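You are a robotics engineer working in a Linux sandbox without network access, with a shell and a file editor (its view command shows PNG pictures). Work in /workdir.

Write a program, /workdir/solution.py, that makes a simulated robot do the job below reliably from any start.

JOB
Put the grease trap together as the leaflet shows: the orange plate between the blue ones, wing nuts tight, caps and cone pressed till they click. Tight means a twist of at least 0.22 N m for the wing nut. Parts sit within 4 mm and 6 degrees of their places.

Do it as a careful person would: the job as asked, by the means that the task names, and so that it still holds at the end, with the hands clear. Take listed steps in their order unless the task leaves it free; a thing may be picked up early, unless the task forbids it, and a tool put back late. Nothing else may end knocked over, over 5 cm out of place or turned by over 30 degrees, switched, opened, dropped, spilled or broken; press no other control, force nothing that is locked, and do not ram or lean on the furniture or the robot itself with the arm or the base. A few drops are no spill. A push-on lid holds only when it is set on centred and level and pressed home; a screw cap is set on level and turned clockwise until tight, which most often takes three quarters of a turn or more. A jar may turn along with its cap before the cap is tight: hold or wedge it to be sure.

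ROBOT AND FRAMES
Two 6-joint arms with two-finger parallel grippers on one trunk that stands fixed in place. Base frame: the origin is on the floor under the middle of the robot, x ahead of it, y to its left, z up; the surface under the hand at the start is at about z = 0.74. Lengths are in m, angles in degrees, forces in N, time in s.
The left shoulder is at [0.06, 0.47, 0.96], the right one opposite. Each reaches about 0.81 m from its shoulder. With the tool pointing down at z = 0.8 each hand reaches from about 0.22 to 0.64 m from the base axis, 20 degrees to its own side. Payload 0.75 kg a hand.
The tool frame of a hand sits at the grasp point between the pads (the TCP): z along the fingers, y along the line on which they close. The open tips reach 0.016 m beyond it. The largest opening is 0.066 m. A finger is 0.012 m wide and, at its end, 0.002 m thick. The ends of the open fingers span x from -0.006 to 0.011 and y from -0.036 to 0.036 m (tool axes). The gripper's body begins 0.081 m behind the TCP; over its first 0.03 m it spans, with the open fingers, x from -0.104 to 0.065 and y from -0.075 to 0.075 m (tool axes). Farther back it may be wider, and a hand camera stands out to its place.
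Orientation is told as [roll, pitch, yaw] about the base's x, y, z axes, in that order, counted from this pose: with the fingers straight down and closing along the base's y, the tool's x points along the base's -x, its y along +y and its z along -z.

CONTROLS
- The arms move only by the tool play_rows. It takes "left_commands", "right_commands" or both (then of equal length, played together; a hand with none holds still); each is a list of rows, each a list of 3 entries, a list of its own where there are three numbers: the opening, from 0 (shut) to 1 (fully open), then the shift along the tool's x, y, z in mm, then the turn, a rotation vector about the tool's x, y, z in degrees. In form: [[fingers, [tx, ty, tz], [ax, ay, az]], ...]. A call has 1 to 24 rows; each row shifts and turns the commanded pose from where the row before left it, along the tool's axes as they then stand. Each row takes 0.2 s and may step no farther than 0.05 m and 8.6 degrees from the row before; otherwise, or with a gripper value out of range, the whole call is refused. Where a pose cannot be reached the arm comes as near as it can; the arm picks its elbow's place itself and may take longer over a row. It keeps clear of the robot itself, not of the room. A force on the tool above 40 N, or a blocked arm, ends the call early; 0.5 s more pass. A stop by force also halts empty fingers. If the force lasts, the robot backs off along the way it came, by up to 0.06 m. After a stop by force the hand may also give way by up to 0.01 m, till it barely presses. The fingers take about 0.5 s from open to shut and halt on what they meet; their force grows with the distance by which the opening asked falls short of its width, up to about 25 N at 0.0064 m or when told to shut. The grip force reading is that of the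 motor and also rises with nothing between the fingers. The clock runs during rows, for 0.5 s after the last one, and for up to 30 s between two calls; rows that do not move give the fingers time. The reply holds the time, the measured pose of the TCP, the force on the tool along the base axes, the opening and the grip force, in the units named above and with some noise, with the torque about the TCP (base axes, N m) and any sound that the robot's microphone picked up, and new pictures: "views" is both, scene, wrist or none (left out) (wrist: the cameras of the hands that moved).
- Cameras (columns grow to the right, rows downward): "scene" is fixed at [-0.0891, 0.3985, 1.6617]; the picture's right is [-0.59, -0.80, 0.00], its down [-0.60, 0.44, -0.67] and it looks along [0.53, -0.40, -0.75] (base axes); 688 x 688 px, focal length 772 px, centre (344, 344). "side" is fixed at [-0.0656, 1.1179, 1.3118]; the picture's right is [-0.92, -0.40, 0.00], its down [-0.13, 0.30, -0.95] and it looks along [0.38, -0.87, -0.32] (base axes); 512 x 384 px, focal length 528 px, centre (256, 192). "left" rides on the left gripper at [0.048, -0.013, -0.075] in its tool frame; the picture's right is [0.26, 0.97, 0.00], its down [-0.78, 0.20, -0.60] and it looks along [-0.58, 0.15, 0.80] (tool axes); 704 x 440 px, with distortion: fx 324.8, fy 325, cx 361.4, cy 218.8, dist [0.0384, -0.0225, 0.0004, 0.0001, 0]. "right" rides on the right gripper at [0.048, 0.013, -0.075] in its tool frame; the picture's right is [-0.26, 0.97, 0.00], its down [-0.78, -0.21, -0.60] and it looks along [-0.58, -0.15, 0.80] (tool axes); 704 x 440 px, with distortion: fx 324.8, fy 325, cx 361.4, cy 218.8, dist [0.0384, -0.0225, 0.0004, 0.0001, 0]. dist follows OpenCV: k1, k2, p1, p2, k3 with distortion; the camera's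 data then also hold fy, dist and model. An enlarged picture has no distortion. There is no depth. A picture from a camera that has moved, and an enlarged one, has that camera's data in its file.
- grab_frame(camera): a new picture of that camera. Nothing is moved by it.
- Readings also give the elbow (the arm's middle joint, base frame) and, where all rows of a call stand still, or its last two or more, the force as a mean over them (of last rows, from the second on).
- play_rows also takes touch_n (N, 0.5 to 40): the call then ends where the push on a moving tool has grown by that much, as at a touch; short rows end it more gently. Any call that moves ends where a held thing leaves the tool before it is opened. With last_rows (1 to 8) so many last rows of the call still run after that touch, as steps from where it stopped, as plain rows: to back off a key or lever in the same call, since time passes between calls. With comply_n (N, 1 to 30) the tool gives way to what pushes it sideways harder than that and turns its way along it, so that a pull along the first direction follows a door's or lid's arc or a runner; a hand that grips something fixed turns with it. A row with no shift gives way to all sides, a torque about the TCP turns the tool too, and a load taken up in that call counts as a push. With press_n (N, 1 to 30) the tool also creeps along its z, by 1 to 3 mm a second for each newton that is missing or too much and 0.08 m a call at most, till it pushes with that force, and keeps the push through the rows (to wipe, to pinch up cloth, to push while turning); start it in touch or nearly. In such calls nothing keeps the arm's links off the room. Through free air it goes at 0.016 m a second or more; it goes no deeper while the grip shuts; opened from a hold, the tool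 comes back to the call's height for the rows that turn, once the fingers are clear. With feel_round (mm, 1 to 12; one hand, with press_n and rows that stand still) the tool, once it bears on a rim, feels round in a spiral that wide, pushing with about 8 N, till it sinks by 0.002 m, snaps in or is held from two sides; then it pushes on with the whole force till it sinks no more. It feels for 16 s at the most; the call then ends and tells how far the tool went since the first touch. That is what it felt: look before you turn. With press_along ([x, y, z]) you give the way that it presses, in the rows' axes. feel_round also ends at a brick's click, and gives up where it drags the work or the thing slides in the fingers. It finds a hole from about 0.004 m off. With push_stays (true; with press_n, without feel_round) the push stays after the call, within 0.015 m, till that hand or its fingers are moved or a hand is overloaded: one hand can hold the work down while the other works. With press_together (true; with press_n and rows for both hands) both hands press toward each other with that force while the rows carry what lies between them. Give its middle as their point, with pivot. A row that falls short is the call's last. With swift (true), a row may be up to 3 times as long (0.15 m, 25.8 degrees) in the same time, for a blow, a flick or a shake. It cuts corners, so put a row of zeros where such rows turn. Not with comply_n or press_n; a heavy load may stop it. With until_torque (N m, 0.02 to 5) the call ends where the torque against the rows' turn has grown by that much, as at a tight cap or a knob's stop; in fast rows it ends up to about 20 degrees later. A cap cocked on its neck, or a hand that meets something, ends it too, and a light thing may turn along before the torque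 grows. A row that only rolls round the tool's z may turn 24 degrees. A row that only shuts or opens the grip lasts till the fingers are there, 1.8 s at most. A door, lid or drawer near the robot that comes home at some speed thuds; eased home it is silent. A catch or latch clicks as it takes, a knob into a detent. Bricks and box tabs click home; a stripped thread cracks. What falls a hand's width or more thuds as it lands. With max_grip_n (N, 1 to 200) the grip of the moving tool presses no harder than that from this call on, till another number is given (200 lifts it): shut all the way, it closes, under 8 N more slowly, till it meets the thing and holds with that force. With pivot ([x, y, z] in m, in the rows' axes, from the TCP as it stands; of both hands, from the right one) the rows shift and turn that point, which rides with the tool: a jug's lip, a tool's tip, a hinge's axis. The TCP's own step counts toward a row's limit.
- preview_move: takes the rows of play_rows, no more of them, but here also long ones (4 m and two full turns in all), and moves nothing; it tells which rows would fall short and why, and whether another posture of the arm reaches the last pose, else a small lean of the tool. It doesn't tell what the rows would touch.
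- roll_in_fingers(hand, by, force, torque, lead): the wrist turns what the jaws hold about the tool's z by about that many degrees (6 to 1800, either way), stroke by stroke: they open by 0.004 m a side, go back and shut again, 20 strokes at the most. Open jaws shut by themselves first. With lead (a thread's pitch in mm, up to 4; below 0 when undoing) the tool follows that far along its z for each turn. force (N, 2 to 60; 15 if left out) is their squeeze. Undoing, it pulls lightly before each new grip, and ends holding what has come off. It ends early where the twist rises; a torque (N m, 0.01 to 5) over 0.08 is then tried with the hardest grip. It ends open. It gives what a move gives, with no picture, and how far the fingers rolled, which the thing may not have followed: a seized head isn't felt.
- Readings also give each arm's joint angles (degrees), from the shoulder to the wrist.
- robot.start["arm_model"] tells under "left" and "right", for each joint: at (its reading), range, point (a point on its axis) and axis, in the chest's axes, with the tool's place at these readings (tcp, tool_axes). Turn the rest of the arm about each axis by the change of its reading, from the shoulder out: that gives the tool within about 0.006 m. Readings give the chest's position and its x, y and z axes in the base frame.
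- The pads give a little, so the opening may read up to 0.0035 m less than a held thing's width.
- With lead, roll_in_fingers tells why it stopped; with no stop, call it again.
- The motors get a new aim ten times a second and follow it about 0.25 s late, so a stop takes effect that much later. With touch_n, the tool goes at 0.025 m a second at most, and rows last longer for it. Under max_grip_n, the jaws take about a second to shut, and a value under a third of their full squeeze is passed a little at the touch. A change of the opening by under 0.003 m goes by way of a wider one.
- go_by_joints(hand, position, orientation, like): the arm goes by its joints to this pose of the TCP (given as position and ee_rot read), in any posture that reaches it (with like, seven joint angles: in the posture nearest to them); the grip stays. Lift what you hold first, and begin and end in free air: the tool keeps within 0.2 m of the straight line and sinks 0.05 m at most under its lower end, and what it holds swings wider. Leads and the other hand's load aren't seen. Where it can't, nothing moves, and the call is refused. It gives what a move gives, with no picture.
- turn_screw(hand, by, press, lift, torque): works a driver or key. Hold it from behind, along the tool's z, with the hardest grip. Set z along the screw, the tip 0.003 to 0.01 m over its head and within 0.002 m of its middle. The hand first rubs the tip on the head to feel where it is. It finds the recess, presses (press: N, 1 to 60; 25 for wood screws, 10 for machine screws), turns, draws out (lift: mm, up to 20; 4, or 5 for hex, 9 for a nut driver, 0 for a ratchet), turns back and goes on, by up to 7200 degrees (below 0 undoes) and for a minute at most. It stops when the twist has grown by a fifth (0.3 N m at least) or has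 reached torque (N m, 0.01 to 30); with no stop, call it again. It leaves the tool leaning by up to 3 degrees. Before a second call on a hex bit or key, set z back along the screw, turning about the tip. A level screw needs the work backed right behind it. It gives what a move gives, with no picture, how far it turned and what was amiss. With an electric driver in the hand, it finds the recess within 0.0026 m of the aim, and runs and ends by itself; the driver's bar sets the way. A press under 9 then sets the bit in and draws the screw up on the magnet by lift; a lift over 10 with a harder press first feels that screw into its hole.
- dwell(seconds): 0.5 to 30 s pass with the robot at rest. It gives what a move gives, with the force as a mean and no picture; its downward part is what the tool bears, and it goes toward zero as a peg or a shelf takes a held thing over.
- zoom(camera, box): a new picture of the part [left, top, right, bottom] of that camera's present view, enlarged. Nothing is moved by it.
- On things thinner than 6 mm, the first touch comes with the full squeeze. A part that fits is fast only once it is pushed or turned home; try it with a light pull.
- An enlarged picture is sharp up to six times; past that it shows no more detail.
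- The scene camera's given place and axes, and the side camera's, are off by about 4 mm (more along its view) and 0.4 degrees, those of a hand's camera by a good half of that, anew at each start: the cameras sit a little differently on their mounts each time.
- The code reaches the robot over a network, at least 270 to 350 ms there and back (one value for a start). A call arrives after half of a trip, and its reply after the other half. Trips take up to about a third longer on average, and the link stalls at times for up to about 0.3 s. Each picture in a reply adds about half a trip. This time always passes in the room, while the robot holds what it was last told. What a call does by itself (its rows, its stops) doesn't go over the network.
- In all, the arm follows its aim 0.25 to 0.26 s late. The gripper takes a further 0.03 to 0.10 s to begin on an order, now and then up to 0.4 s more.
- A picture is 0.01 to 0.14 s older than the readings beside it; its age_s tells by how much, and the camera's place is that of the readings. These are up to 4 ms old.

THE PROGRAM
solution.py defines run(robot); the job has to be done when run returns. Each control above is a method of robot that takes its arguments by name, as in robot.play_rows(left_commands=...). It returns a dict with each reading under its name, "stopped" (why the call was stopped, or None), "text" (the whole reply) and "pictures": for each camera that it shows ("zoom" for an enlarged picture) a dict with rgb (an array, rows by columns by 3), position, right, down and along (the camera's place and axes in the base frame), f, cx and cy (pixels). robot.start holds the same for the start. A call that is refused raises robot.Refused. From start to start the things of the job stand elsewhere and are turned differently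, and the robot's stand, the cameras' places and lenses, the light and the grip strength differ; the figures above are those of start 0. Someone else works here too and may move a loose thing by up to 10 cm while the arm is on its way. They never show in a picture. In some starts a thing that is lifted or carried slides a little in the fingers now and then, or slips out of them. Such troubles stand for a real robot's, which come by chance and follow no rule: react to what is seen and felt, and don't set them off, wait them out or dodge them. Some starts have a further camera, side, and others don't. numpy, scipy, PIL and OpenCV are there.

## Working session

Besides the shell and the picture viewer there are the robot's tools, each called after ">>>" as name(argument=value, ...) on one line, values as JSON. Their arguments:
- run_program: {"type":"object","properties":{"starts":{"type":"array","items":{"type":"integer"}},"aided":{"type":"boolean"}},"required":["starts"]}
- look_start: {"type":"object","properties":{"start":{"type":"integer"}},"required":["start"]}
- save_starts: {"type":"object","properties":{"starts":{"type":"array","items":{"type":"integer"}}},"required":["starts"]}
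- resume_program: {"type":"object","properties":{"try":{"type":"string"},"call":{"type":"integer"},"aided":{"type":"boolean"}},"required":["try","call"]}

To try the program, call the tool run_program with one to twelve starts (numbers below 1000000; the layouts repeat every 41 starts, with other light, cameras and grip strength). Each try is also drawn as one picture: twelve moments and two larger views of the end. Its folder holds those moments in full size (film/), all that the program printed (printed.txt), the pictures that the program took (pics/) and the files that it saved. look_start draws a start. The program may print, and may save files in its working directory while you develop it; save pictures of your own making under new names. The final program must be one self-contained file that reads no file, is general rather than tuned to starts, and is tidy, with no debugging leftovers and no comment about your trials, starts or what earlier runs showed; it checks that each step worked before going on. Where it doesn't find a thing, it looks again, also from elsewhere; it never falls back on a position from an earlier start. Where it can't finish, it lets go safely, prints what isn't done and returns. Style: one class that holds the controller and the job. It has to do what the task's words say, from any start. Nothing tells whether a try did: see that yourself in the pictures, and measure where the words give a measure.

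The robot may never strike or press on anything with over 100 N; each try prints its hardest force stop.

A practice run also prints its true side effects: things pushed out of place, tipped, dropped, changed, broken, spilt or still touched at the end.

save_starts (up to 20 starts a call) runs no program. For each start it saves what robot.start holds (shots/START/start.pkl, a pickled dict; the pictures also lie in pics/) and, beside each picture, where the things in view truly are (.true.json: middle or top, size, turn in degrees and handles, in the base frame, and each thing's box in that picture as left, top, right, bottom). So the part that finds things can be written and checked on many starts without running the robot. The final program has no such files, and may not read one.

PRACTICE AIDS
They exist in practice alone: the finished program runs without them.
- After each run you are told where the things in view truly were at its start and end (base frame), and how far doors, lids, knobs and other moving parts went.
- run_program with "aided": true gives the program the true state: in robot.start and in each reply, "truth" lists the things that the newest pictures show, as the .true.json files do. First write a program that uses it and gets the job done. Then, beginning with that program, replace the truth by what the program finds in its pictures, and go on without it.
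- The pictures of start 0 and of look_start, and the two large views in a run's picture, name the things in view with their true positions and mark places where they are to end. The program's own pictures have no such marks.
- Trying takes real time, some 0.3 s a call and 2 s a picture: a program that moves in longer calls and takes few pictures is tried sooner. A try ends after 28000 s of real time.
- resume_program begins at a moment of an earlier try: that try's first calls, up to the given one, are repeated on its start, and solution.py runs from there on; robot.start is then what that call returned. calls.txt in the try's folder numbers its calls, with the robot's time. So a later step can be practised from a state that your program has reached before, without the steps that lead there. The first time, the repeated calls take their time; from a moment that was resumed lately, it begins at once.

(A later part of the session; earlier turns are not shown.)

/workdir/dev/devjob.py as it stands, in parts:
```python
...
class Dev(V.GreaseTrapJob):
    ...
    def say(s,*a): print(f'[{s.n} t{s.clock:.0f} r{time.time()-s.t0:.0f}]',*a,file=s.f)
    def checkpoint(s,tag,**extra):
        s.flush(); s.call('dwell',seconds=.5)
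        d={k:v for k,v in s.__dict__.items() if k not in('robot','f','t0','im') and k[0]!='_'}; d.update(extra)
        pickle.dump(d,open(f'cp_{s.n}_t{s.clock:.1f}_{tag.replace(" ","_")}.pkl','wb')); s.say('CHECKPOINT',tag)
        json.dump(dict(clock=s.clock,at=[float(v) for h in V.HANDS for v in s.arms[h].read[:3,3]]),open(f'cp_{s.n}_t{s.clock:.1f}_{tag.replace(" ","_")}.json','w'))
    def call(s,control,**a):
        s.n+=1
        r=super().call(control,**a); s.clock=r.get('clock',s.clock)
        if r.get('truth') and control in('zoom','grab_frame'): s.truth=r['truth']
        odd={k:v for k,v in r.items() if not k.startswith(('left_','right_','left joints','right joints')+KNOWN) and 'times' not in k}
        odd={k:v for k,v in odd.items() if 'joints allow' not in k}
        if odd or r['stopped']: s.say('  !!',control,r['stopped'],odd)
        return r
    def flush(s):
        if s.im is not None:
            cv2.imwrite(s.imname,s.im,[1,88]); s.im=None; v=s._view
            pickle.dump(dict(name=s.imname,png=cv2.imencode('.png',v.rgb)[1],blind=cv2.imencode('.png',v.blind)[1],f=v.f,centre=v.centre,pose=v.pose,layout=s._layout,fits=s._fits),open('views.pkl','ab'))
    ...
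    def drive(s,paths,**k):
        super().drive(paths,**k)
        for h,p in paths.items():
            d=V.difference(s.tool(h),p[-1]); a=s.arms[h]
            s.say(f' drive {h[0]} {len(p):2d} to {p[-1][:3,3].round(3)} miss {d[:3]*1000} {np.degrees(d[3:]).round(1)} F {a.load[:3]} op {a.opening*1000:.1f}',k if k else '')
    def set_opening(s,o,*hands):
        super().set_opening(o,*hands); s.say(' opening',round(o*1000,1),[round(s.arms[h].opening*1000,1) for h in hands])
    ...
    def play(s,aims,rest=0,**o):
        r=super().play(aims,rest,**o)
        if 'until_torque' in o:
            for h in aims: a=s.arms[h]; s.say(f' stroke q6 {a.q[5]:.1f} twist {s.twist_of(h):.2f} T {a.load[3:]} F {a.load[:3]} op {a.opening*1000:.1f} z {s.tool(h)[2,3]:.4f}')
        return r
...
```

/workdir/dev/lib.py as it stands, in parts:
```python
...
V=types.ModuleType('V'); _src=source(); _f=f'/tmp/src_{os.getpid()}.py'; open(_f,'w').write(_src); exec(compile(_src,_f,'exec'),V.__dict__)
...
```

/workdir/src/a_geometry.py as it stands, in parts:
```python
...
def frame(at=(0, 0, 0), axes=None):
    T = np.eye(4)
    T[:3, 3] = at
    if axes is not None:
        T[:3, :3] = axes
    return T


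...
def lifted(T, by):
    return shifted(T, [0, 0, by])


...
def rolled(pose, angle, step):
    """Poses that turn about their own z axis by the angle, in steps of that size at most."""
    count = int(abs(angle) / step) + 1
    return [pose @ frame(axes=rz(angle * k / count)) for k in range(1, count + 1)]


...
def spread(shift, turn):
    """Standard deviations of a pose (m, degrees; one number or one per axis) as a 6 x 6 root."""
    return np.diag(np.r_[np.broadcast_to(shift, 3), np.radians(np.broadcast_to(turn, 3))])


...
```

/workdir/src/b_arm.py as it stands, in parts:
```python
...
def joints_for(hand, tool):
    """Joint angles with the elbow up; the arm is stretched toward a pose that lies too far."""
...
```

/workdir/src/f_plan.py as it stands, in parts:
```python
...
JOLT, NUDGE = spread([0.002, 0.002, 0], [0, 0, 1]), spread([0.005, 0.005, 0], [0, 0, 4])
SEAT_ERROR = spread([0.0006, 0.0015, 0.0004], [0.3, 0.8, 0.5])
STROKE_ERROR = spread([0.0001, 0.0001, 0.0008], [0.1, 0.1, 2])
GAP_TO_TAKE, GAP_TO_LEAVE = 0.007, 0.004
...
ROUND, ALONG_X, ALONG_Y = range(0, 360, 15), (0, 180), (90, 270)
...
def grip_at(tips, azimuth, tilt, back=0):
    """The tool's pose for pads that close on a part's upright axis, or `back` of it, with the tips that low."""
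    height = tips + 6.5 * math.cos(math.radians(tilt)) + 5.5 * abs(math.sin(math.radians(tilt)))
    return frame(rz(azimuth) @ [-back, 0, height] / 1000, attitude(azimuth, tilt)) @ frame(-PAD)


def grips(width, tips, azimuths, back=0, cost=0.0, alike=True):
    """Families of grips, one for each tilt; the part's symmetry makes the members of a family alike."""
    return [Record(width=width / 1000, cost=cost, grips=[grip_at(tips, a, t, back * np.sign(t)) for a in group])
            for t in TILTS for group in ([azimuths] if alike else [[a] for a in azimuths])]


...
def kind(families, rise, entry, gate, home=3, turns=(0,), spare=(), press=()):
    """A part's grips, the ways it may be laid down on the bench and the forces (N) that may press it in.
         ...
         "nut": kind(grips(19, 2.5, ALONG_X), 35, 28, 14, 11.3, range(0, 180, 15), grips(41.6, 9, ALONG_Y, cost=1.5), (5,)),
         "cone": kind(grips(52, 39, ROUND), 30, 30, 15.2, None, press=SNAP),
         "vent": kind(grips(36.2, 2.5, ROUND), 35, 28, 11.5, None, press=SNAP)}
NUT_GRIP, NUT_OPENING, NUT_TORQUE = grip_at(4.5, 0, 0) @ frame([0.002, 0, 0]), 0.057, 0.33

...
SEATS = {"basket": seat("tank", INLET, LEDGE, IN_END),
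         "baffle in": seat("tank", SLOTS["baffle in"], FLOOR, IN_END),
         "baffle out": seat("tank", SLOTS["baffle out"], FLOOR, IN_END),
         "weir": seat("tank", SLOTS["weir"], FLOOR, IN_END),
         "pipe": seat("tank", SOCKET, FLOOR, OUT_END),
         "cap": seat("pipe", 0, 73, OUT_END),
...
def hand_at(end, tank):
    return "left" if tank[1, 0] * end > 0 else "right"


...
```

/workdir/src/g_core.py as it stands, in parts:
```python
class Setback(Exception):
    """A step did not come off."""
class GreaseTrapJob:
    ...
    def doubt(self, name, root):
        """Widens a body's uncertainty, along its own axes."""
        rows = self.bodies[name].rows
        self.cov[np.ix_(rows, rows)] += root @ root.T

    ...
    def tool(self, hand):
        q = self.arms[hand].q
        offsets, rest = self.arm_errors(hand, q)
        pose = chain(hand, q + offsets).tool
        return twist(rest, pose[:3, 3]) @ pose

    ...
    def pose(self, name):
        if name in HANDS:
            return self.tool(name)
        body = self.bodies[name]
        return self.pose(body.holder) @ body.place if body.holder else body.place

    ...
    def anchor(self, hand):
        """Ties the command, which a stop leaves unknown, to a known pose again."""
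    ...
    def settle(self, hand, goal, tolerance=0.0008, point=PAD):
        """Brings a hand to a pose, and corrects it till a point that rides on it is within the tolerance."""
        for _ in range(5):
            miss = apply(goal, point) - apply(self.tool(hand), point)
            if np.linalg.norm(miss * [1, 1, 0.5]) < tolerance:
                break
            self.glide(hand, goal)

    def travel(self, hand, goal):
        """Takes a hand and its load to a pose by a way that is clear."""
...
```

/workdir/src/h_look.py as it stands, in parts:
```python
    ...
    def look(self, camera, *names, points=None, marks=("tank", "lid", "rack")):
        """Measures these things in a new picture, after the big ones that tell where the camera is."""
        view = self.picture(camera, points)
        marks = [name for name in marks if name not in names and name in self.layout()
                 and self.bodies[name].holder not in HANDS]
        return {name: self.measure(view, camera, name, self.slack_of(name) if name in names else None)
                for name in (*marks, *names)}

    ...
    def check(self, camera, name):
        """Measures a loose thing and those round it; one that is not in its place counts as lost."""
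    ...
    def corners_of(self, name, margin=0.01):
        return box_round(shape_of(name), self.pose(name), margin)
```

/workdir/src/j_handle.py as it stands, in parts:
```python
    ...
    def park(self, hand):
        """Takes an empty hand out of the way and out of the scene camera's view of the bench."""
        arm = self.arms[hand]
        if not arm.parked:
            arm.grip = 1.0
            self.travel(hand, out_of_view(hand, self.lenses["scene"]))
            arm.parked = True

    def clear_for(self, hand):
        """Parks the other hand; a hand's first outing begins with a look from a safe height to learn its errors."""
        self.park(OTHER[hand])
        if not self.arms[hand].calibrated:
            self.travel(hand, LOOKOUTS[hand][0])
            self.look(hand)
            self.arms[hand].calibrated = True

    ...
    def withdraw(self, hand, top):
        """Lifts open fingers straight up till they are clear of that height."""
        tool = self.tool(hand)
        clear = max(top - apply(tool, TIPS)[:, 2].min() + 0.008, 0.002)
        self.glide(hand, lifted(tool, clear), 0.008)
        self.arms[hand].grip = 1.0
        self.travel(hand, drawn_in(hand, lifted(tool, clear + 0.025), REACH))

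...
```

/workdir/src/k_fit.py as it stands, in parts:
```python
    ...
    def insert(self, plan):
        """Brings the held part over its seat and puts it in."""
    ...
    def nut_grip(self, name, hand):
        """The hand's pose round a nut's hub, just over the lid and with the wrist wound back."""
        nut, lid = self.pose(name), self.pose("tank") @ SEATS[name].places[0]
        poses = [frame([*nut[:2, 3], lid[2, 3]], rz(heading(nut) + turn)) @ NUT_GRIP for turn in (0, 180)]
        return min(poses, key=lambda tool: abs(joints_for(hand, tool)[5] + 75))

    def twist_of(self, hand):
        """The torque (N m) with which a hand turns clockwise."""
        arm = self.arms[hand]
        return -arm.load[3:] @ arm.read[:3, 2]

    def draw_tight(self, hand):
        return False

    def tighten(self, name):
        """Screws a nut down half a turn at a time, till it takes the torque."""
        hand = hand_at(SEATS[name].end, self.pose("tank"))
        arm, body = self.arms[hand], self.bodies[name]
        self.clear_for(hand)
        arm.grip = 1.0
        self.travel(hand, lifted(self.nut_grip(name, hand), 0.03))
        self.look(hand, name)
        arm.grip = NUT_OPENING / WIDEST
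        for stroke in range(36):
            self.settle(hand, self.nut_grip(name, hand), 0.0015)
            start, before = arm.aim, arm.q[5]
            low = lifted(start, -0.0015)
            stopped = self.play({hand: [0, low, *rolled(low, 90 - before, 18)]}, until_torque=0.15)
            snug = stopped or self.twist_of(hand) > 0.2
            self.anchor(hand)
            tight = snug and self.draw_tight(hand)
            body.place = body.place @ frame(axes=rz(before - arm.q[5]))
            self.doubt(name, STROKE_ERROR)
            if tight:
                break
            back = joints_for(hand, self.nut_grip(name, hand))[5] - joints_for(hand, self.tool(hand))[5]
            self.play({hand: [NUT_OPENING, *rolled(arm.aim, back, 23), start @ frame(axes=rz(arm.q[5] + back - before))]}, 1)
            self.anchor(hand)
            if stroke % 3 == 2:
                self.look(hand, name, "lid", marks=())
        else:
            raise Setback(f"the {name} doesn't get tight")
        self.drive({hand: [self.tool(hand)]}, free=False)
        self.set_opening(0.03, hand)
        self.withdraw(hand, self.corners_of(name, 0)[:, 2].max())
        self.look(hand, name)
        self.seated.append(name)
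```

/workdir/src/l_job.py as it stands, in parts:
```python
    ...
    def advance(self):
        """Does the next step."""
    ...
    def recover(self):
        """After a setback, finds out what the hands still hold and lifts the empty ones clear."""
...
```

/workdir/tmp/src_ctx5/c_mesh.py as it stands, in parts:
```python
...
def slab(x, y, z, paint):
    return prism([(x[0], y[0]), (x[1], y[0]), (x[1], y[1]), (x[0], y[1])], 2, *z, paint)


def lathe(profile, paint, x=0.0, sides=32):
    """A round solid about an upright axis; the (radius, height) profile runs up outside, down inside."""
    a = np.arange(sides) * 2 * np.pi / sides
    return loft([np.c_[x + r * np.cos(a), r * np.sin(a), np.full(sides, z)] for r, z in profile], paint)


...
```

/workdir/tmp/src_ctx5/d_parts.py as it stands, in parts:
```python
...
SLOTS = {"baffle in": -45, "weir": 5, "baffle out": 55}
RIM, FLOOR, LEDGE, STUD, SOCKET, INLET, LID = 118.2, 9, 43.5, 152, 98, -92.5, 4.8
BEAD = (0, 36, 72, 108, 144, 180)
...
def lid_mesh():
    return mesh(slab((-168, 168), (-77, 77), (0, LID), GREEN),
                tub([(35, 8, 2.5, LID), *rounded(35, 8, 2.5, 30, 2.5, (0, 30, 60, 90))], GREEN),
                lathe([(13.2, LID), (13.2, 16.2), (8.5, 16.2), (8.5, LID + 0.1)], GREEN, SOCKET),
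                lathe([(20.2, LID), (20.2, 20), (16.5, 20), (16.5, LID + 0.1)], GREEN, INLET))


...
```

```bash
cd /workdir; python3 - <<'E'
def sub(p,a,b,n=1):
    s=open(p).read(); assert a in s,(p,a); open(p,'w').write(s.replace(a,b) if n==0 else s.replace(a,b,n))
sub('src/d_parts.py','lathe([(20.2, LID), (20.2, 20), (16.5, 20), (16.5, LID + 0.1)], GREEN, INLET))','lathe([(21, LID), (21, 20.8), (18, 20.8), (16.5, 19.3), (16.5, LID + 0.1)], GREEN, INLET))')
sub('src/d_parts.py','152, 98, -92.5, 4.8','152, 98, -92.9, 4.8')
sub('src/d_parts.py','slab((-168, 168), (-77, 77), (0, LID), GREEN)','slab((-168, 168), (-76.8, 76.8), (0, LID), GREEN)')
sub('src/f_plan.py','NUT_GRIP, NUT_OPENING, NUT_TORQUE = grip_at(4.5, 0, 0) @ frame([0.002, 0, 0]), 0.057, 0.33','NUT_GRIP = grip_at(4.5, 0, 0) @ frame([0.002, 0, 0])\nNUT_OPENING, NUT_PITCH, SNUG, TIGHT = 0.057, 0.00125, 0.165, 0.5')
sub('src/f_plan.py','STROKE_ERROR = spread([0.0001, 0.0001, 0.0008], [0.1, 0.1, 2])','STROKE_ERROR, HUB_SLIP = spread([0, 0, 0.0006], [0, 0, 2]), spread(0, [0, 0, 20])')
sub('src/f_plan.py','"cone": kind(grips(52, 39, ROUND), 30, 30, 15.2,','"cone": kind(grips(52, 39, ROUND), 30, 30, 16,')
P='src/k_fit.py'
s=open(P).read(); a=s.index('    def draw_tight(')
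s=s[:a]+'''    def draw_tight(self, hand):
        """Turns on in small steps, the hub slipping till the wings bear on the fingers; tells whether it got tight."""
        arm = self.arms[hand]
        for _ in range(12):
            stopped = self.play({hand: rolled(arm.aim, 6, 7)}, 3)
            if self.twist_of(hand) > TIGHT:
                return True
            if stopped:
                raise Setback(f"the turn was stopped: {stopped}")
        return False

    def stroke(self, name, hand):
        """Grips a nut, turns it half round and winds the open hand back; tells whether the nut is tight instead."""
        arm, body = self.arms[hand], self.bodies[name]
        arm.grip = NUT_OPENING / WIDEST
        self.settle(hand, self.nut_grip(name, hand), 0.0015)
        start, before = arm.aim, arm.q[5]
        low = lifted(start, -0.0015)
        snug = self.play({hand: [0, low, *rolled(low, 90 - before, 18)]}, 2, until_torque=0.15) or self.twist_of(hand) > SNUG
        self.anchor(hand)
        if not 0.014 < arm.opening < 0.023:
            self.doubt(name, HUB_SLIP)
            raise Setback(f"the fingers missed the hub of the {name}")
        tight = snug and self.draw_tight(hand)
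        turned = arm.q[5] - before - 25 * tight
        body.place = lifted(body.place @ frame(axes=rz(-turned)), -min(NUT_PITCH * turned / 360, self.slack_under(name)))
        self.doubt(name, HUB_SLIP if snug else STROKE_ERROR)
        self.doubt("tank", JOLT / 4)
        if tight:
            self.drive({hand: [self.tool(hand) @ frame(axes=rz(-6))]}, free=False)
            self.set_opening(NUT_OPENING, hand)
            return True
        back = joints_for(hand, self.nut_grip(name, hand))[5] - joints_for(hand, self.tool(hand))[5]
        self.play({hand: [NUT_OPENING, *rolled(arm.aim, back, 23), start @ frame(axes=rz(arm.q[5] + back - before))]}, 1)
        self.anchor(hand)
        if snug:
            self.look(hand, name, marks=("lid",))
        return False

    def slack_under(self, name):
        """How far a nut has yet to go down to the lid."""
        return max(self.bodies[name].place[2, 3] - SEATS[name].places[0][2, 3], 0)

    def tighten(self, name):
        """Screws a nut down till it takes the torque."""
        hand = hand_at(SEATS[name].end, self.pose("tank"))
        self.clear_for(hand)
        self.arms[hand].grip = 1.0
        self.travel(hand, lifted(self.nut_grip(name, hand), 0.03))
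        self.check(hand, name)
        for count in range(1, 25):
            tight = self.stroke(name, hand)
            if tight or count % 3 == 0:
                self.look(hand, name, marks=("lid",))
            if tight or (count >= 9 and self.slack_under(name) > 0.0065):
                break
        self.withdraw(hand, self.corners_of(name, 0)[:, 2].max())
        self.look(hand, name)
        if self.slack_under(name) > 0.0065:
            self.threaded.remove(name)
            raise Setback(f"the {name} hasn't caught its thread")
        if not tight or self.slack_under(name) > 0.003:
            raise Setback(f"the {name} isn't tight on the lid")
        self.seated.append(name)
'''
open(P,'w').write(s)
sub('dev/devjob.py',"""        if 'until_torque' in o:""","""        if 'until_torque' in o or rest==3:""")
sub('dev/devjob.py',"""        odd={k:v for k,v in odd.items() if 'joints allow' not in k}""","""        odd={k:v for k,v in odd.items() if 'joints allow' not in k and 'stops so far' not in k}""")
E
cat > dev/sol_main.py <<'E'
import sys; sys.path.insert(0,'/workdir/dev')
from devjob import *
def run(robot):
    J=Dev(robot)
    try:
        bad=0
        while len(J.seated)<11 and bad<4:
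            try:
                n=(len(J.seated),J.bench is None,J.hauled); J.advance()
                if (len(J.seated),J.bench is None,J.hauled)!=n: J.checkpoint(J.seated[-1] if J.seated else 'hauled' if J.hauled else 'surveyed'); bad=0
            except V.Setback as e:
                J.say('SETBACK',e); bad+=1; J.checkpoint('setback'); J.recover()
        for h in V.HANDS: J.park(h)
        print('seated',J.seated)
    finally: J.flush()
E
cp dev/sol_main.py solution.py
```

```text
(no output)
```

>>> resume_program(try="028_start1", call=514, aided=true)

```text
start 1: the program ran to its end; ended at 1653 s after 224 calls; force stops 0; side effects: none; picture: runs/030_start1/film.png
truly, at the start (base frame, m): baffle plate middle [0.657, 0.241, 0.801], turned -90.0 degrees; weir plate middle [0.657, 0.296, 0.801], turned -90.0 degrees; baffle plate middle [0.657, 0.186, 0.801], turned -90.0 degrees; scrap basket middle [0.437, 0.202, 0.774], turned 120.0 degrees; standpipe middle [0.386, 0.011, 0.782], turned 63.0 degrees; trap lid middle [0.474, -0.497, 0.756], turned 102.0 degrees; pipe cap middle [0.391, -0.068, 0.748], turned 117.0 degrees; wing nut middle [0.325, -0.075, 0.752], turned 171.0 degrees; wing nut middle [0.332, -0.25, 0.752], turned -97.0 degrees; inlet cone middle [0.385, -0.154, 0.768], turned 98.0 degrees; vent cap middle [0.402, -0.27, 0.749], turned -143.0 degrees; grease trap tank middle [0.535, -0.05, 0.808], turned -90.0 degrees
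truly, at the end (base frame, m): scrap basket middle [0.377, 0.12, 0.818], turned 90.0 degrees; trap lid middle [0.376, 0.028, 0.875], turned -90.0 degrees; wing nut middle [0.375, 0.179, 0.876], turned 149.0 degrees; wing nut middle [0.375, -0.125, 0.876], turned 177.0 degrees; inlet cone middle [0.376, 0.121, 0.892], turned -60.0 degrees; vent cap middle [0.376, -0.07, 0.873], turned -105.0 degrees
resuming /workdir/runs/029_start1/cp_515_t1076.9_tighten_nut_in.pkl
seated ['basket', 'baffle in', 'baffle out', 'weir', 'pipe', 'cap', 'lid', 'nut in', 'nut out', 'cone']
```

```bash
cd /workdir; cat runs/030_start1/log.txt | cut -c1-170 | grep -v "picture" | grep -v "drive .  1 " | sed -n '1,400p' | awk 'NR<45 || NR>60' | cut -c1-165 | tail -175
```

```text
[519 t1087 r10]    rack       ok  m0.81 n422 s2 step [-0.62 -1.29 -0.56] [-0.08  0.04 -0.06] | est-true [11.1  -4.54  0.14] yaw -0 lean 0.1/0
[519 t1087 r10]    nut in     ok  m0.71 n166 s3 step [-0.39  0.11 -0.18] [-0.19 -0.23  0.42] | est-true [10.14 -5.49 -0.56] yaw -1 lean 0.3/0
[520 t1090 r12]  drive l  4 to [0.39 0.17 0.88] miss [-0.15 -0.13  0.43] [ 0.  -0.1 -0.1] F [ 0.7 -1.4  3.8] op 57.3 
[521 t1094 r18]  stroke q6 89.2 twist 0.07 T [0.23 0.33 0.06] F [ 0.5 -0.5 10.7] op 18.0 z 0.8841
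[524 t1104 r30]  stroke q6 89.0 twist 0.10 T [-0.31 -0.16  0.1 ] F [-3.4  3.7 -3.1] op 17.9 z 0.8827
[527 t1114 r40]  stroke q6 89.7 twist 0.07 T [-0.01  0.09  0.07] F [ 3.9 -4.1 -0.1] op 17.9 z 0.8819
[529 t1117 r44]    lid        ok  m0.66 n337 s0 step [ 0.03 -0.02  0.17] [ 0.13  0.06 -0.11] | est-true [10.09 -5.26 -0.01] yaw -0 lean 0.4/0
[529 t1117 r45]    nut in     ok  m0.75 n223 s5 step [-1.23  0.65 -0.45] [-0.44 -0.51  1.35] | est-true [10.41 -4.92 -0.75] yaw -0 lean 0.6/0
[532 t1127 r54]  stroke q6 89.3 twist 0.04 T [-0.01  0.04  0.04] F [ 1.3 -2.   1.8] op 18.0 z 0.8845
[534 t1136 r64]  stroke q6 89.5 twist 0.08 T [0.04 0.2  0.07] F [ 2.  -1.3  0.2] op 17.8 z 0.8837
[537 t1144 r72]  stroke q6 89.2 twist 0.08 T [-0.09 -0.07  0.08] F [-3.   1.3  5.8] op 18.1 z 0.8847
[539 t1148 r77]    lid        ok  m0.66 n327 s0 step [-0.2   0.24 -0.05] [0.11 0.01 0.12] | est-true [ 9.96 -5.17 -0.07] yaw -0 lean 0.3/0
[539 t1148 r78]    nut in     ok  m0.73 n245 s0 step [-0.1   0.08 -0.05] [-0.06  0.01 -1.03] | est-true [ 9.96 -4.76 -0.65] yaw -1 lean 0.6/0
[541 t1157 r88]  stroke q6 89.7 twist 0.03 T [0.28 0.23 0.03] F [ 6.8 -7.4  0. ] op 17.9 z 0.8834
[543 t1167 r101]  stroke q6 89.6 twist 0.06 T [0.02 0.04 0.06] F [ 2.  -1.7 -0.3] op 18.0 z 0.8837
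[546 t1176 r115]  stroke q6 89.5 twist 0.03 T [-0.08 -0.13  0.03] F [-4.   0.9  2.4] op 17.9 z 0.8834
[548 t1180 r120]    lid        ok  m0.65 n337 s2 step [-0.89  0.82  0.02] [ 0.09 -0.    0.41] | est-true [ 9.42 -4.68 -0.07] yaw 0 lean 0.3/0
[548 t1180 r121]    nut in     ok  m0.76 n227 s1 step [-0.24  0.14  0.04] [-0.14 -0.12  0.62] | est-true [10.33 -5.2  -0.47] yaw -1 lean 0.6/0
[549 t1187 r133]  stroke q6 89.1 twist 0.13 T [-0.22 -0.04  0.13] F [-4.3  0.7  1.7] op 18.1 z 0.8826
[552 t1198 r150]  stroke q6 89.8 twist 0.05 T [-0.12 -0.11  0.05] F [ 2.6 -3.  -0.1] op 18.2 z 0.8836
[554 t1204 r160]   !! play_rows stopped in row 8 (left hand): the torque grew by the amount asked; the commanded pose is now the measured one {}
[554 t1204 r160]  stroke q6 -5.2 twist -0.10 T [-0.1  -0.22 -0.09] F [-5.   2.6  0.7] op 17.7 z 0.8838
[556 t1207 r165]  stroke q6 -0.6 twist 0.20 T [ 0.05 -0.1   0.2 ] F [-0.2 -1.8 -1.1] op 17.7 z 0.8837
[557 t1209 r168]  stroke q6 4.8 twist 0.34 T [ 0.2  -0.12  0.35] F [ 1.5 -3.6  0.1] op 17.5 z 0.8837
[558 t1210 r171]  stroke q6 9.8 twist 0.47 T [0.17 0.22 0.47] F [ 1.7 -2.8 -0.4] op 18.0 z 0.8837
[559 t1212 r174]  stroke q6 15.4 twist 0.57 T [0.18 0.12 0.57] F [ 3.7 -2.7  0.5] op 18.3 z 0.8840
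[561 t1215 r179]  opening 57.0 [56.8]
[562 t1215 r181]    lid        ok  m0.73 n341 s3 step [ 1.65 -0.99  0.3 ] [0.15 0.14 0.49] | est-true [11.17 -6.28 -1.09] yaw -1 lean 0.3/0
[562 t1215 r181]    nut in     ok  m0.65 n205 s1 step [ 0.2   0.1  -0.07] [0.16 0.24 2.35] | est-true [11.42 -5.82 -1.12] yaw -1 lean 0.5/0
[563 t1218 r183]  drive l  6 to [0.39 0.18 0.91] miss [ 0.36  1.07 -0.04] [ 0.  -0.   0.1] F [ 0.7 -0.8 -5.7] op 56.8 
[564 t1220 r184]  drive l  3 to [0.39 0.18 0.94] miss [0.69 0.99 1.05] [-0.1 -0.1  0. ] F [ 0.4 -0.7 -4.8] op 66.2 {'rest': 2}
[565 t1220 r186]    lid        ok  m0.77 n434 s1 step [0.58 0.35 0.19] [ 0.13 -0.08  0.15] | est-true [11.31 -6.22 -1.07] yaw -1 lean 0.3/0
[565 t1220 r187]    rack       ok  m0.79 n221 s4 step [ 1.26 -2.41  0.05] [-0.23 -0.09 -0.23] | est-true [11.15 -4.58  0.13] yaw -0 lean 0.1/0
[565 t1220 r187]    nut in     ok  m0.63 n146 s12 step [ 0.24 -0.    0.31] [ 0.06 -0.01  0.82] | est-true [10.85 -4.87 -0.91] yaw 0 lean 0.5/0
[566 t1223 r189] CHECKPOINT nut in
[566 t1223 r197] TAKE nut out right tilt 0 cost 0.6
[568 t1242 r211]  drive l 41 to [0.1  0.67 0.96] miss [0.73 0.63 3.12] [ 0.5  0.2 -0.1] F [1.5 6.6 2.7] op 66.2 {'rest': 2}
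[570 t1250 r218]  drive r 29 to [ 0.34 -0.26  0.81] miss [-0.94 -0.14 -0.25] [ 0.2  0.  -0.3] F [-4.8 -3.6  2.4] op 66.0 {'rest': 2}
[571 t1250 r220]    nut out    ok  m0.76 n156 s3 step [-0.38 -0.53  0.68] [ 0.04 -0.28  0.48] | est-true [ 7.92 -5.45 -0.16] yaw 0 lean 0.0/0
[588 t1283 r256]  drive r  2 to [ 0.31 -0.23  0.81] miss [0.18 0.17 0.68] [-0.1  0.   0.3] F [ 5.7  5.3 -4.3] op 66.0 {'rest': 2}
[589 t1283 r258]    tank       ok  m0.72 n53 s1 step [-0.57 -0.12  0.27] [-0.05  0.05  0.13] | est-true [10.07 -6.88  0.68] yaw -1 lean 0.0/0
[589 t1283 r258]    nut out    ok  m0.73 n156 s0 step [-0.03 -0.02  0.02] [ 0.04 -0.01 -0.07] | est-true [ 9.89 -2.95 -0.14] yaw -0 lean 0.0/0
[590 t1285 r260]  drive r  3 to [ 0.31 -0.23  0.79] miss [-0.11 -0.88  0.08] [ 0.  -0.1  0.1] F [0.6 1.5 4.4] op 33.2 
[591 t1287 r261]  drive r  3 to [ 0.31 -0.23  0.76] miss [-0.65 -1.27 -0.49] [-0.1  0.1  0.1] F [-0.5 -0.3  3. ] op 33.2 
[593 t1289 r264]  opening 0 [18.3]
[594 t1292 r268]  drive r  5 to [ 0.31 -0.23  0.79] miss [-0.49 -0.39 -0.41] [-0.3  0.4  0.1] F [-0.1 -0.3 -6.5] op 18.3 {'rest': 2}
[595 t1292 r270]    nut out    ok  m0.85 n184 s1 step [-0.26 -0.1  -0.47] [ 0.61 -0.4  -0.24] | est-true [10.06 -2.99 -1.09] yaw -1 lean 0.2/1
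[595 t1292 r270] INSERT nut out
[597 t1304 r281]  drive r 43 to [ 0.38 -0.13  0.91] miss [-1.42 -0.26 -1.53] [-0.1  0.3 -0.1] F [-5.7 -6.9 -1.4] op 18.1 {'rest': 2}
[598 t1304 r283]    lid        ok  m0.63 n343 s8 step [-0.93  1.03  2.29] [ 0.53 -0.22 -0.52] | est-true [ 9.72 -6.65 -1.05] yaw -0 lean 0.3/0
[598 t1304 r283]    nut out    ok  m0.70 n185 s1 step [-0.14 -0.07 -0.22] [ 0.32  0.07 -0.11] | est-true [ 9.04 -5.77 -0.63] yaw -1 lean 0.7/0
[600 t1306 r287]    tank       BAD m0.78 n24 s14 step [-1.59  1.12 -0.28] [0.06 0.08 0.04] | est-true [ 9.67 -6.63  0.68] yaw -1 lean 0.0/0
[600 t1306 r287]    nut out    BAD m0.67 n12 s5 step [-1.43 -0.81  0.23] [ 0.02 -0.05 -0.11] | est-true [10.91 -5.76 -0.3 ] yaw -0 lean 0.2/1
[601 t1306 r289]    nut out    ok  m0.70 n185 s0 step [-0.06 -0.03 -0.1 ] [ 0.07  0.14 -0.04] | est-true [ 9.15 -5.73 -0.37] yaw -1 lean 0.3/1
[607 t1333 r323]   !! play_rows None {'the right tool went since the first touch': [-0.0001, 0.0003, -0.0009]}
[608 t1334 r326] PRESS 5 height 7.3 clicks 0 [ 0.9  -0.2   3.6  -0.01 -0.13  0.02]
[609 t1334 r329]    nut out    ok  m0.57 n180 s15 step [ 0.16 -0.1   0.6 ] [-0.17  0.22  0.39] | est-true [ 9.18 -5.2  -0.51] yaw -1 lean 1.1/0
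[609 t1334 r329] RESTS 7.5
[611 t1344 r344]  drive r 34 to [ 0.39 -0.13  0.89] miss [-0.06  0.63  1.08] [ 0.7 -0.4  0.2] F [7.2 8.  1.5] op 18.2 {'free': False}
[613 t1347 r347]  opening 27.0 [26.9]
[614 t1349 r349]  drive r  6 to [ 0.39 -0.13  0.92] miss [ 1.79  0.25 -2.93] [ 0.1 -0.   0. ] F [ 1.7  1.7 -4.6] op 26.9 
[615 t1351 r351]  drive r  3 to [ 0.39 -0.13  0.94] miss [-0.42 -1.81 -0.43] [ 0.3 -0.1 -0. ] F [ 1.2  0.2 -4.6] op 66.3 {'rest': 2}
[616 t1351 r352]    tank       BAD m0.71 n12 s1 step [-0.86  0.96 -0.14] [ 0.07  0.06 -0.23] | est-true [ 9.67 -6.62  0.68] yaw -1 lean 0.0/0
[616 t1351 r352]    lid        ok  m0.67 n172 s0 step [-0.03  0.47 -0.02] [ 0.01 -0.1  -0.31] | est-true [ 9.55 -6.39 -1.06] yaw -1 lean 0.3/0
[616 t1351 r353]    nut out    ok  m0.62 n144 s12 step [0.12 0.66 0.41] [-1.11 -0.43  1.54] | est-true [ 9.13 -5.71 -1.28] yaw -2 lean 1.1/0
[617 t1354 r354] CHECKPOINT tighten nut out
[617 t1354 r354] TIGHTEN nut out
[619 t1364 r361]  drive r 37 to [ 0.39 -0.13  0.91] miss [-1.25 -0.78 -1.68] [-0.6  0.3 -0.5] F [-3.8 -2.3  0.5] op 66.3 {'rest': 2}
[620 t1364 r363]    tank       BAD m0.79 n24 s8 step [-2.75  0.6  -1.84] [-0.5   0.35  0.32] | est-true [ 9.58 -6.27  0.69] yaw -1 lean 0.0/0
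[620 t1364 r364]    lid        ok  m0.66 n468 s1 step [0.21 0.79 0.65] [ 0.01  0.11 -0.19] | est-true [ 9.56 -6.03 -1.08] yaw -1 lean 0.3/0
[620 t1364 r364]    rack       ok  m0.83 n73 s2 step [-0.76 -0.38 -1.35] [-0.1   0.09  0.05] 
[620 t1364 r364]    nut out    ok  m0.60 n186 s3 step [0.05 0.15 0.44] [-0.19  0.11  0.32] | est-true [ 9.24 -5.15 -1.11] yaw -2 lean 1.1/0
[621 t1367 r367]  drive r  3 to [ 0.39 -0.13  0.88] miss [1.15 1.66 3.31] [ 0.  -0.2 -0.1] F [1.1 0.6 4.6] op 57.0 
[623 t1372 r375]  stroke q6 89.7 twist 0.05 T [ 0.25 -0.25  0.04] F [ 1.1 -1.6  0.2] op 17.8 z 0.8832
[625 t1380 r385]  stroke q6 89.4 twist 0.00 T [ 0.14 -0.09  0.  ] F [1.6 0.7 0.2] op 17.7 z 0.8824
[628 t1389 r398]  stroke q6 89.6 twist 0.10 T [ 0.19 -0.31  0.09] F [-1.4 -3.1 -3.9] op 18.2 z 0.8828
[630 t1392 r403]    lid        ok  m0.65 n389 s1 step [-0.69  0.11  0.38] [-0.09 -0.08 -0.38] | est-true [ 9.37 -4.72 -1.06] yaw 0 lean 0.3/0
[630 t1392 r403]    nut out    ok  m0.60 n240 s2 step [ 0.41 -0.12  0.28] [0.2  0.43 1.65] | est-true [ 9.32 -5.14 -0.65] yaw -1 lean 0.9/0
[631 t1398 r411]  stroke q6 89.2 twist 0.07 T [-0.17 -0.05  0.07] F [ 1.9  0.4 -0.5] op 17.9 z 0.8835
[633 t1405 r424]  stroke q6 89.1 twist 0.09 T [ 0.05 -0.24  0.08] F [ 1.  -0.6  0.3] op 17.9 z 0.8840
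[636 t1415 r441]  stroke q6 89.4 twist 0.09 T [-0.14 -0.02  0.09] F [ 1.9 -1.1  7.1] op 18.0 z 0.8844
[638 t1419 r446]    lid        ok  m0.64 n374 s0 step [-0.41  0.15  0.42] [-0.07 -0.07 -0.03] | est-true [ 9.15 -4.66 -1.06] yaw 0 lean 0.3/0
[638 t1419 r446]    nut out    ok  m0.59 n228 s1 step [ 0.18 -0.   -0.06] [-0.02  0.29 -0.41] | est-true [ 9.11 -5.05 -0.58] yaw -0 lean 0.9/0
[640 t1427 r459]  stroke q6 89.7 twist 0.10 T [ 0.01 -0.13  0.1 ] F [ 3.3  1.6 -0.5] op 17.9 z 0.8840
[643 t1435 r472]  stroke q6 89.7 twist 0.03 T [0.02 0.03 0.03] F [-2.8 -5.7  4.7] op 17.9 z 0.8841
[645 t1443 r485]  stroke q6 89.2 twist 0.04 T [0.16 0.02 0.04] F [-1.3 -4.3  3.9] op 18.0 z 0.8823
[647 t1446 r490]    lid        ok  m0.61 n363 s0 step [-0.5  -0.36  0.28] [-0.02 -0.11 -0.04] | est-true [ 8.91 -4.87 -1.06] yaw 0 lean 0.3/0
[647 t1446 r491]    nut out    ok  m0.57 n225 s1 step [0.08 0.03 0.04] [ 0.02  0.2  -0.78] | est-true [ 8.73 -5.24 -0.4 ] yaw -1 lean 0.9/0
[649 t1454 r501]  stroke q6 89.9 twist -0.00 T [ 0.21 -0.03  0.  ] F [4.  1.3 1. ] op 18.1 z 0.8830
[652 t1462 r514]   !! play_rows stopped in row 13 (right hand): the torque grew by the amount asked; the commanded pose is now the measured one {}
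[652 t1462 r514]  stroke q6 69.6 twist -0.27 T [ 0.03  0.09 -0.27] F [-1.1 -0.5 -4.5] op 18.0 z 0.8831
[654 t1465 r519]  stroke q6 73.6 twist 0.26 T [-0.01  0.03  0.26] F [ 0.7  0.5 -2.1] op 18.3 z 0.8832
[655 t1467 r523]  stroke q6 78.5 twist 0.38 T [-0.18 -0.08  0.38] F [ 2.6  1.7 -0.8] op 18.3 z 0.8831
[656 t1469 r526]  stroke q6 84.3 twist 0.48 T [-0.03 -0.18  0.47] F [-0.3 -1.6 -2.5] op 18.4 z 0.8832
[657 t1470 r531]  stroke q6 89.7 twist 0.58 T [-0.11  0.08  0.58] F [ 0.8 -1.6 -2.9] op 18.4 z 0.8832
[659 t1473 r536]  opening 57.0 [57.0]
[660 t1473 r538]    lid        ok  m0.65 n296 s2 step [-0.3  -0.54  0.7 ] [ 0.38 -0.09 -0.17] | est-true [ 9.76 -5.21 -0.08] yaw -0 lean 0.4/0
[660 t1473 r539]    nut out    ok  m0.61 n250 s3 step [-0.71  0.21  0.46] [ 0.25  0.15 11.29] | est-true [ 8.79 -4.51 -0.27] yaw -1 lean 0.8/0
[661 t1477 r541]  drive r  6 to [ 0.39 -0.13  0.91] miss [-0.67  0.54 -0.46] [ 0.1 -0.1 -0. ] F [ 1.9  0.4 -4.9] op 57.0 
[662 t1479 r542]  drive r  3 to [ 0.39 -0.13  0.94] miss [-0.85  0.08 -0.47] [ 0.2 -0.1  0.2] F [ 0.5  0.4 -5.5] op 66.1 {'rest': 2}
[663 t1479 r544]    tank       BAD m0.79 n17 s1 step [-0.67 -0.54 -0.11] [-0.04  0.08 -0.09] | est-true [ 9.83 -5.17  0.72] yaw -0 lean 0.0/0
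[663 t1479 r544]    lid        ok  m0.70 n254 s4 step [ 0.41 -1.05 -1.05] [-0.25  0.25 -0.08] | est-true [ 9.91 -5.37 -0.07] yaw -0 lean 0.3/0
[663 t1479 r545]    nut out    ok  m0.53 n166 s3 step [-0.53 -0.01  0.08] [ 0.06 -0.12  0.26] | est-true [ 8.71 -4.68 -0.18] yaw -0 lean 0.8/0
[664 t1482 r547] CHECKPOINT nut out
[664 t1482 r547] TAKE cone right tilt 35 cost 2.2
[666 t1489 r553]  drive r 25 to [ 0.38 -0.62  0.85] miss [ 1.05 -1.5   1.29] [-0.2  0.1  0.2] F [-1.   0.7  1.2] op 66.1 {'rest': 2}
[667 t1489 r555]    cone       ok  m0.92 n268 s4 step [ 0.19 -1.23 -0.53] [-0.19  0.52  0.09] | est-true [ 7.18 -5.29  0.3 ] yaw 17 lean 0.0/0
[668 t1492 r557]  drive r  3 to [ 0.38 -0.62  0.82] miss [ 1.74 -0.6   0.92] [-0.  -0.4 -0. ] F [ 1.7 -1.7  3.2] op 66.1 
[669 t1493 r558]  drive r  3 to [ 0.38 -0.62  0.79] miss [-0.83  0.46 -0.39] [-0.   0.  -0.2] F [ 1.3 -0.3  3.5] op 66.1 
[670 t1495 r561]  opening 0 [49.5]
[671 t1497 r564]  drive r  4 to [ 0.37 -0.61  0.82] miss [-0.59  0.2  -1.79] [0.2 0.4 0.1] F [-0.1 -0.5 -4.8] op 49.5 {'rest': 2}
[672 t1497 r567]    cone       ok  m0.84 n349 s0 step [-0.37  0.47  0.02] [ 0.17 -0.32 -0.02] | est-true [ 8.17 -5.93  0.37] yaw 17 lean 0.3/0
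[672 t1497 r567] INSERT cone
[675 t1514 r588]  drive r 45 to [0.38 0.11 0.95] miss [-1.77 -2.64 -9.31] [-1.2  0.8 -0.3] F [ -5.9 -14.2  -2.6] op 49.5 {'rest': 2}
[676 t1514 r591]    lid        ok  m0.54 n218 s3 step [-1.68 -1.09  0.56] [-0.08  0.3  -0.28] | est-true [ 9.63 -5.69 -0.05] yaw -0 lean 0.3/0
[676 t1514 r591]    cone       ok  m0.83 n328 s4 step [ 0.46  0.96 -4.21] [ 2.68 -0.86  0.2 ] | est-true [ 8.64 -5.29 -0.32] yaw 15 lean 1.4/3
[677 t1517 r594]  drive r  2 to [0.38 0.11 0.95] miss [0.3  0.64 3.12] [ 0.6  0.3 -0.1] F [ -7.  -16.2  -2.5] op 49.5 
[679 t1518 r598]    tank       ok  m0.80 n51 s10 step [-1.92  1.03 -0.05] [ 0.03 -0.1   0.32] | est-true [ 7.97 -4.73  0.71] yaw -0 lean 0.0/0
[679 t1518 r599]    lid        ok  m0.84 n438 s14 step [ 0.74 -0.63  0.48] [ 0.18  0.14 -0.07] | est-true [ 8.32 -5.25  0.16] yaw -0 lean 0.2/0
[679 t1518 r599]    cone       ok  m0.87 n112 s16 step [-0.48 -0.19  0.01] [ 0.72 -1.16  0.15] | est-true [ 8.49 -5.14  0.47] yaw 16 lean 1.1/2
[680 t1518 r604]    lid        ok  m0.53 n231 s2 step [-0.3  -0.28 -0.31] [ 0.09 -0.06 -0.09] | est-true [ 8.27 -5.27  0.12] yaw 0 lean 0.3/0
[680 t1518 r604]    cone       ok  m0.83 n323 s2 step [0.18 0.19 0.01] [ 0.21 -0.04  0.05] | est-true [ 7.04 -5.39 -0.41] yaw 16 lean 1.1/1
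[689 t1538 r634]   !! play_rows stopped in row 4 (right hand): it sank and bears again, or is held from two sides; the commanded pose is now the measured one {'the r
[690 t1540 r636] PRESS 9 height 0.2 clicks 1 [-0.5  -1.8  -1.2   0.29 -0.24  0.12]
[690 t1540 r636] RESTS 0.2
[692 t1542 r641]  opening 60.0 [60.4]
[693 t1544 r643]  drive r  5 to [0.38 0.11 0.94] miss [-0.94  0.31 -2.26] [0.2 0.2 0.2] F [ 0.7  2.1 -5.5] op 60.4 
[694 t1546 r645]  drive r  3 to [0.38 0.11 0.97] miss [0.52 0.43 4.23] [ 0.4 -0.  -0.2] F [-3.9 -8.2 -3.7] op 66.0 {'rest': 2}
[695 t1546 r647]    lid        ok  m0.56 n285 s1 step [-0.46 -0.67  0.47] [-0.09 -0.12 -0.17] | est-true [ 7.96 -5.59  0.13] yaw -0 lean 0.3/0
[695 t1546 r647]    cone       ok  m0.85 n259 s1 step [0.16 0.21 0.14] [-0.28  0.01  0.02] | est-true [ 8.18 -5.43 -0.34] yaw 15 lean 0.4/0
[696 t1549 r650] CHECKPOINT cone
[696 t1549 r651] TAKE vent right tilt 0 cost 1.3
[699 t1564 r665]  drive r 38 to [ 0.41 -0.28  0.81] miss [ 2.59 -0.34  3.47] [-0.1 -0.4  0.2] F [1.5 0.  3.3] op 66.0 {'rest': 2}
[700 t1564 r667]    vent       ok  m0.94 n84 s2 step [0.1  1.23 0.48] [ 0.07 -0.03  0.06] | est-true [ 8.98 -6.27 -0.91] yaw 75 lean 0.0/0
[701 t1566 r669]  drive r  4 to [ 0.41 -0.28  0.78] miss [ 0.53 -0.01  2.02] [-0.1 -0.5 -0. ] F [1.9 0.9 4. ] op 50.0 
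[702 t1568 r670]  drive r  3 to [ 0.41 -0.28  0.76] miss [-1.57 -1.31 -1.09] [-0.1  0.5 -0.1] F [-3.4 -2.2  3.4] op 50.0 
[704 t1570 r673]  opening 0 [34.2]
[705 t1573 r676]  drive r  5 to [ 0.42 -0.27  0.79] miss [-1.12 -0.69 -0.54] [-0.1  0.2  0. ] F [ 0.1  0.5 -5.8] op 34.2 {'rest': 2}
[706 t1573 r678]    vent       ok  m0.95 n87 s3 step [ 1.85  0.82 -0.5 ] [-0.71  0.69  0.09] | est-true [ 8.67 -5.46 -1.71] yaw 75 lean 1.1/0
[706 t1573 r678] INSERT vent
[707 t1580 r688]  drive r 21 to [ 0.39 -0.07  0.91] miss [ 0.03  1.45 -1.44] [-0.1  0.2  0.1] F [0.6 0.8 3.9] op 34.2 {'rest': 2}
[708 t1580 r690]    rack       ok  m0.79 n647 s2 step [ 0.27  0.69 -0.51] [-0.11 -0.15 -0.07] | est-true [10.54 -5.15  0.13] yaw -0 lean 0.1/0
[708 t1580 r690]    lid        ok  m0.72 n211 s6 step [ 0.57 -0.86  0.71] [ 0.26 -0.01  0.04] | est-true [ 8.4  -5.77  0.2 ] yaw -0 lean 0.3/0
[708 t1580 r691]    vent       ok  m0.56 n88 s8 step [-0.58 -0.51  0.8 ] [ 0.37 -0.17 -0.06] | est-true [ 7.93 -5.   -0.43] yaw 75 lean 0.2/1
[710 t1582 r696]    tank       BAD m0.97 n27 s1 step [-0.42 -0.12 -0.01] [-0.02  0.01  0.06] | est-true [ 8.41 -5.66  0.69] yaw -0 lean 0.0/0
[710 t1582 r697]    lid        ok  m0.76 n506 s2 step [ 0.15  0.28 -0.03] [-0.07  0.14  0.08] | est-true [ 8.53 -5.54  0.2 ] yaw -0 lean 0.3/0
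[710 t1582 r697]    vent       BAD m0.45 n22 s0 step [-0.15 -0.13  0.05] [-0.01  0.03  0.03] | est-true [ 8.6  -5.4  -0.64] yaw 75 lean 0.2/1
[711 t1582 r700]    lid        ok  m0.64 n178 s1 step [0.04 0.01 0.01] [ 0.16 -0.06 -0.03] | est-true [ 8.53 -5.53  0.21] yaw -0 lean 0.3/0
[711 t1582 r700]    vent       ok  m0.50 n88 s4 step [ 0.24  0.37 -0.35] [-0.76  0.45  0.07] | est-true [ 8.18 -4.62 -1.23] yaw 75 lean 0.9/1
[715 t1591 r713]   !! play_rows stopped in row 4 (right hand): it sank and bears again, or is held from two sides; the commanded pose is now the measured one {'the r
[716 t1592 r717] PRESS 9 height -0.2 clicks 2 [ 2.6   3.3   1.9  -0.07 -0.02  0.02]
[716 t1592 r717] RESTS -0.2
[718 t1595 r723]  opening 44.2 [44.0]
[719 t1597 r725]  drive r  5 to [ 0.39 -0.07  0.91] miss [-1.67 -0.69 -2.17] [ 0.   0.2 -0. ] F [ 1.3  2.  -5. ] op 44.0 
[720 t1599 r726]  drive r  3 to [ 0.39 -0.07  0.93] miss [0.54 0.68 0.2 ] [-0.2  0.2 -0. ] F [ 1.1 -0.1 -5.1] op 65.9 {'rest': 2}
[721 t1599 r729]    lid        ok  m0.70 n317 s2 step [0.35 0.27 0.31] [-0.13  0.27 -0.27] | est-true [ 8.82 -5.3   0.22] yaw -0 lean 0.3/0
[721 t1599 r729]    rack       ok  m0.78 n614 s2 step [0.1  0.64 0.47] [-0.03 -0.18  0.01] | est-true [10.43 -4.9   0.11] yaw -0 lean 0.1/0
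[721 t1599 r729]    vent       ok  m0.63 n58 s3 step [ 2.12  0.97 -5.05] [ 1.4   2.85 -1.02] | est-true [10.4  -4.61 -5.5 ] yaw 74 lean 2.9/0
[721 t1599 r729] SETBACK the vent sits askew
[722 t1602 r731] CHECKPOINT setback
[724 t1605 r733]  opening 73.9 [65.9]
[725 t1607 r736]  drive r  8 to [ 0.39 -0.07  0.97] miss [-0.98 -0.98 -0.67] [-0.   0.1  0. ] F [ 0.8  1.3 -4.6] op 65.9 
[725 t1607 r742] SETBACK the vent can't be taken up
[726 t1615 r746] CHECKPOINT setback
[728 t1618 r749]  opening 73.9 [65.9]
[729 t1621 r751]  drive r  8 to [ 0.39 -0.07  1.01] miss [ 0.15  0.7  -0.4 ] [ 0.4 -0.1  0. ] F [-7.3 -9.9 -3.8] op 65.9 
[729 t1621 r756] SETBACK the vent can't be taken up
[730 t1627 r760] CHECKPOINT setback
[732 t1630 r761]  opening 73.9 [65.9]
[733 t1632 r763]  drive r  8 to [ 0.39 -0.07  1.06] miss [-0.94 -0.83  0.97] [ 0.  0. -0.] F [-8.5 -9.9 -4.9] op 65.9 
[733 t1632 r770] SETBACK the vent can't be taken up
[734 t1640 r774] CHECKPOINT setback
[736 t1643 r776]  opening 73.9 [65.9]
[737 t1646 r777]  drive r  8 to [ 0.38 -0.08  1.1 ] miss [-0.18 -0.17 -0.05] [ 0.1 -0.  -0. ] F [ -9.2 -12.4  -8.3] op 65.9 
[739 t1653 r782]  drive r 25 to [ 0.25 -0.54  0.96] miss [ 3.67 -1.54  7.16] [-0.3 -0.6  0.1] F [ 4.9 -1.   1.9] op 65.9 {'rest': 2}
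```

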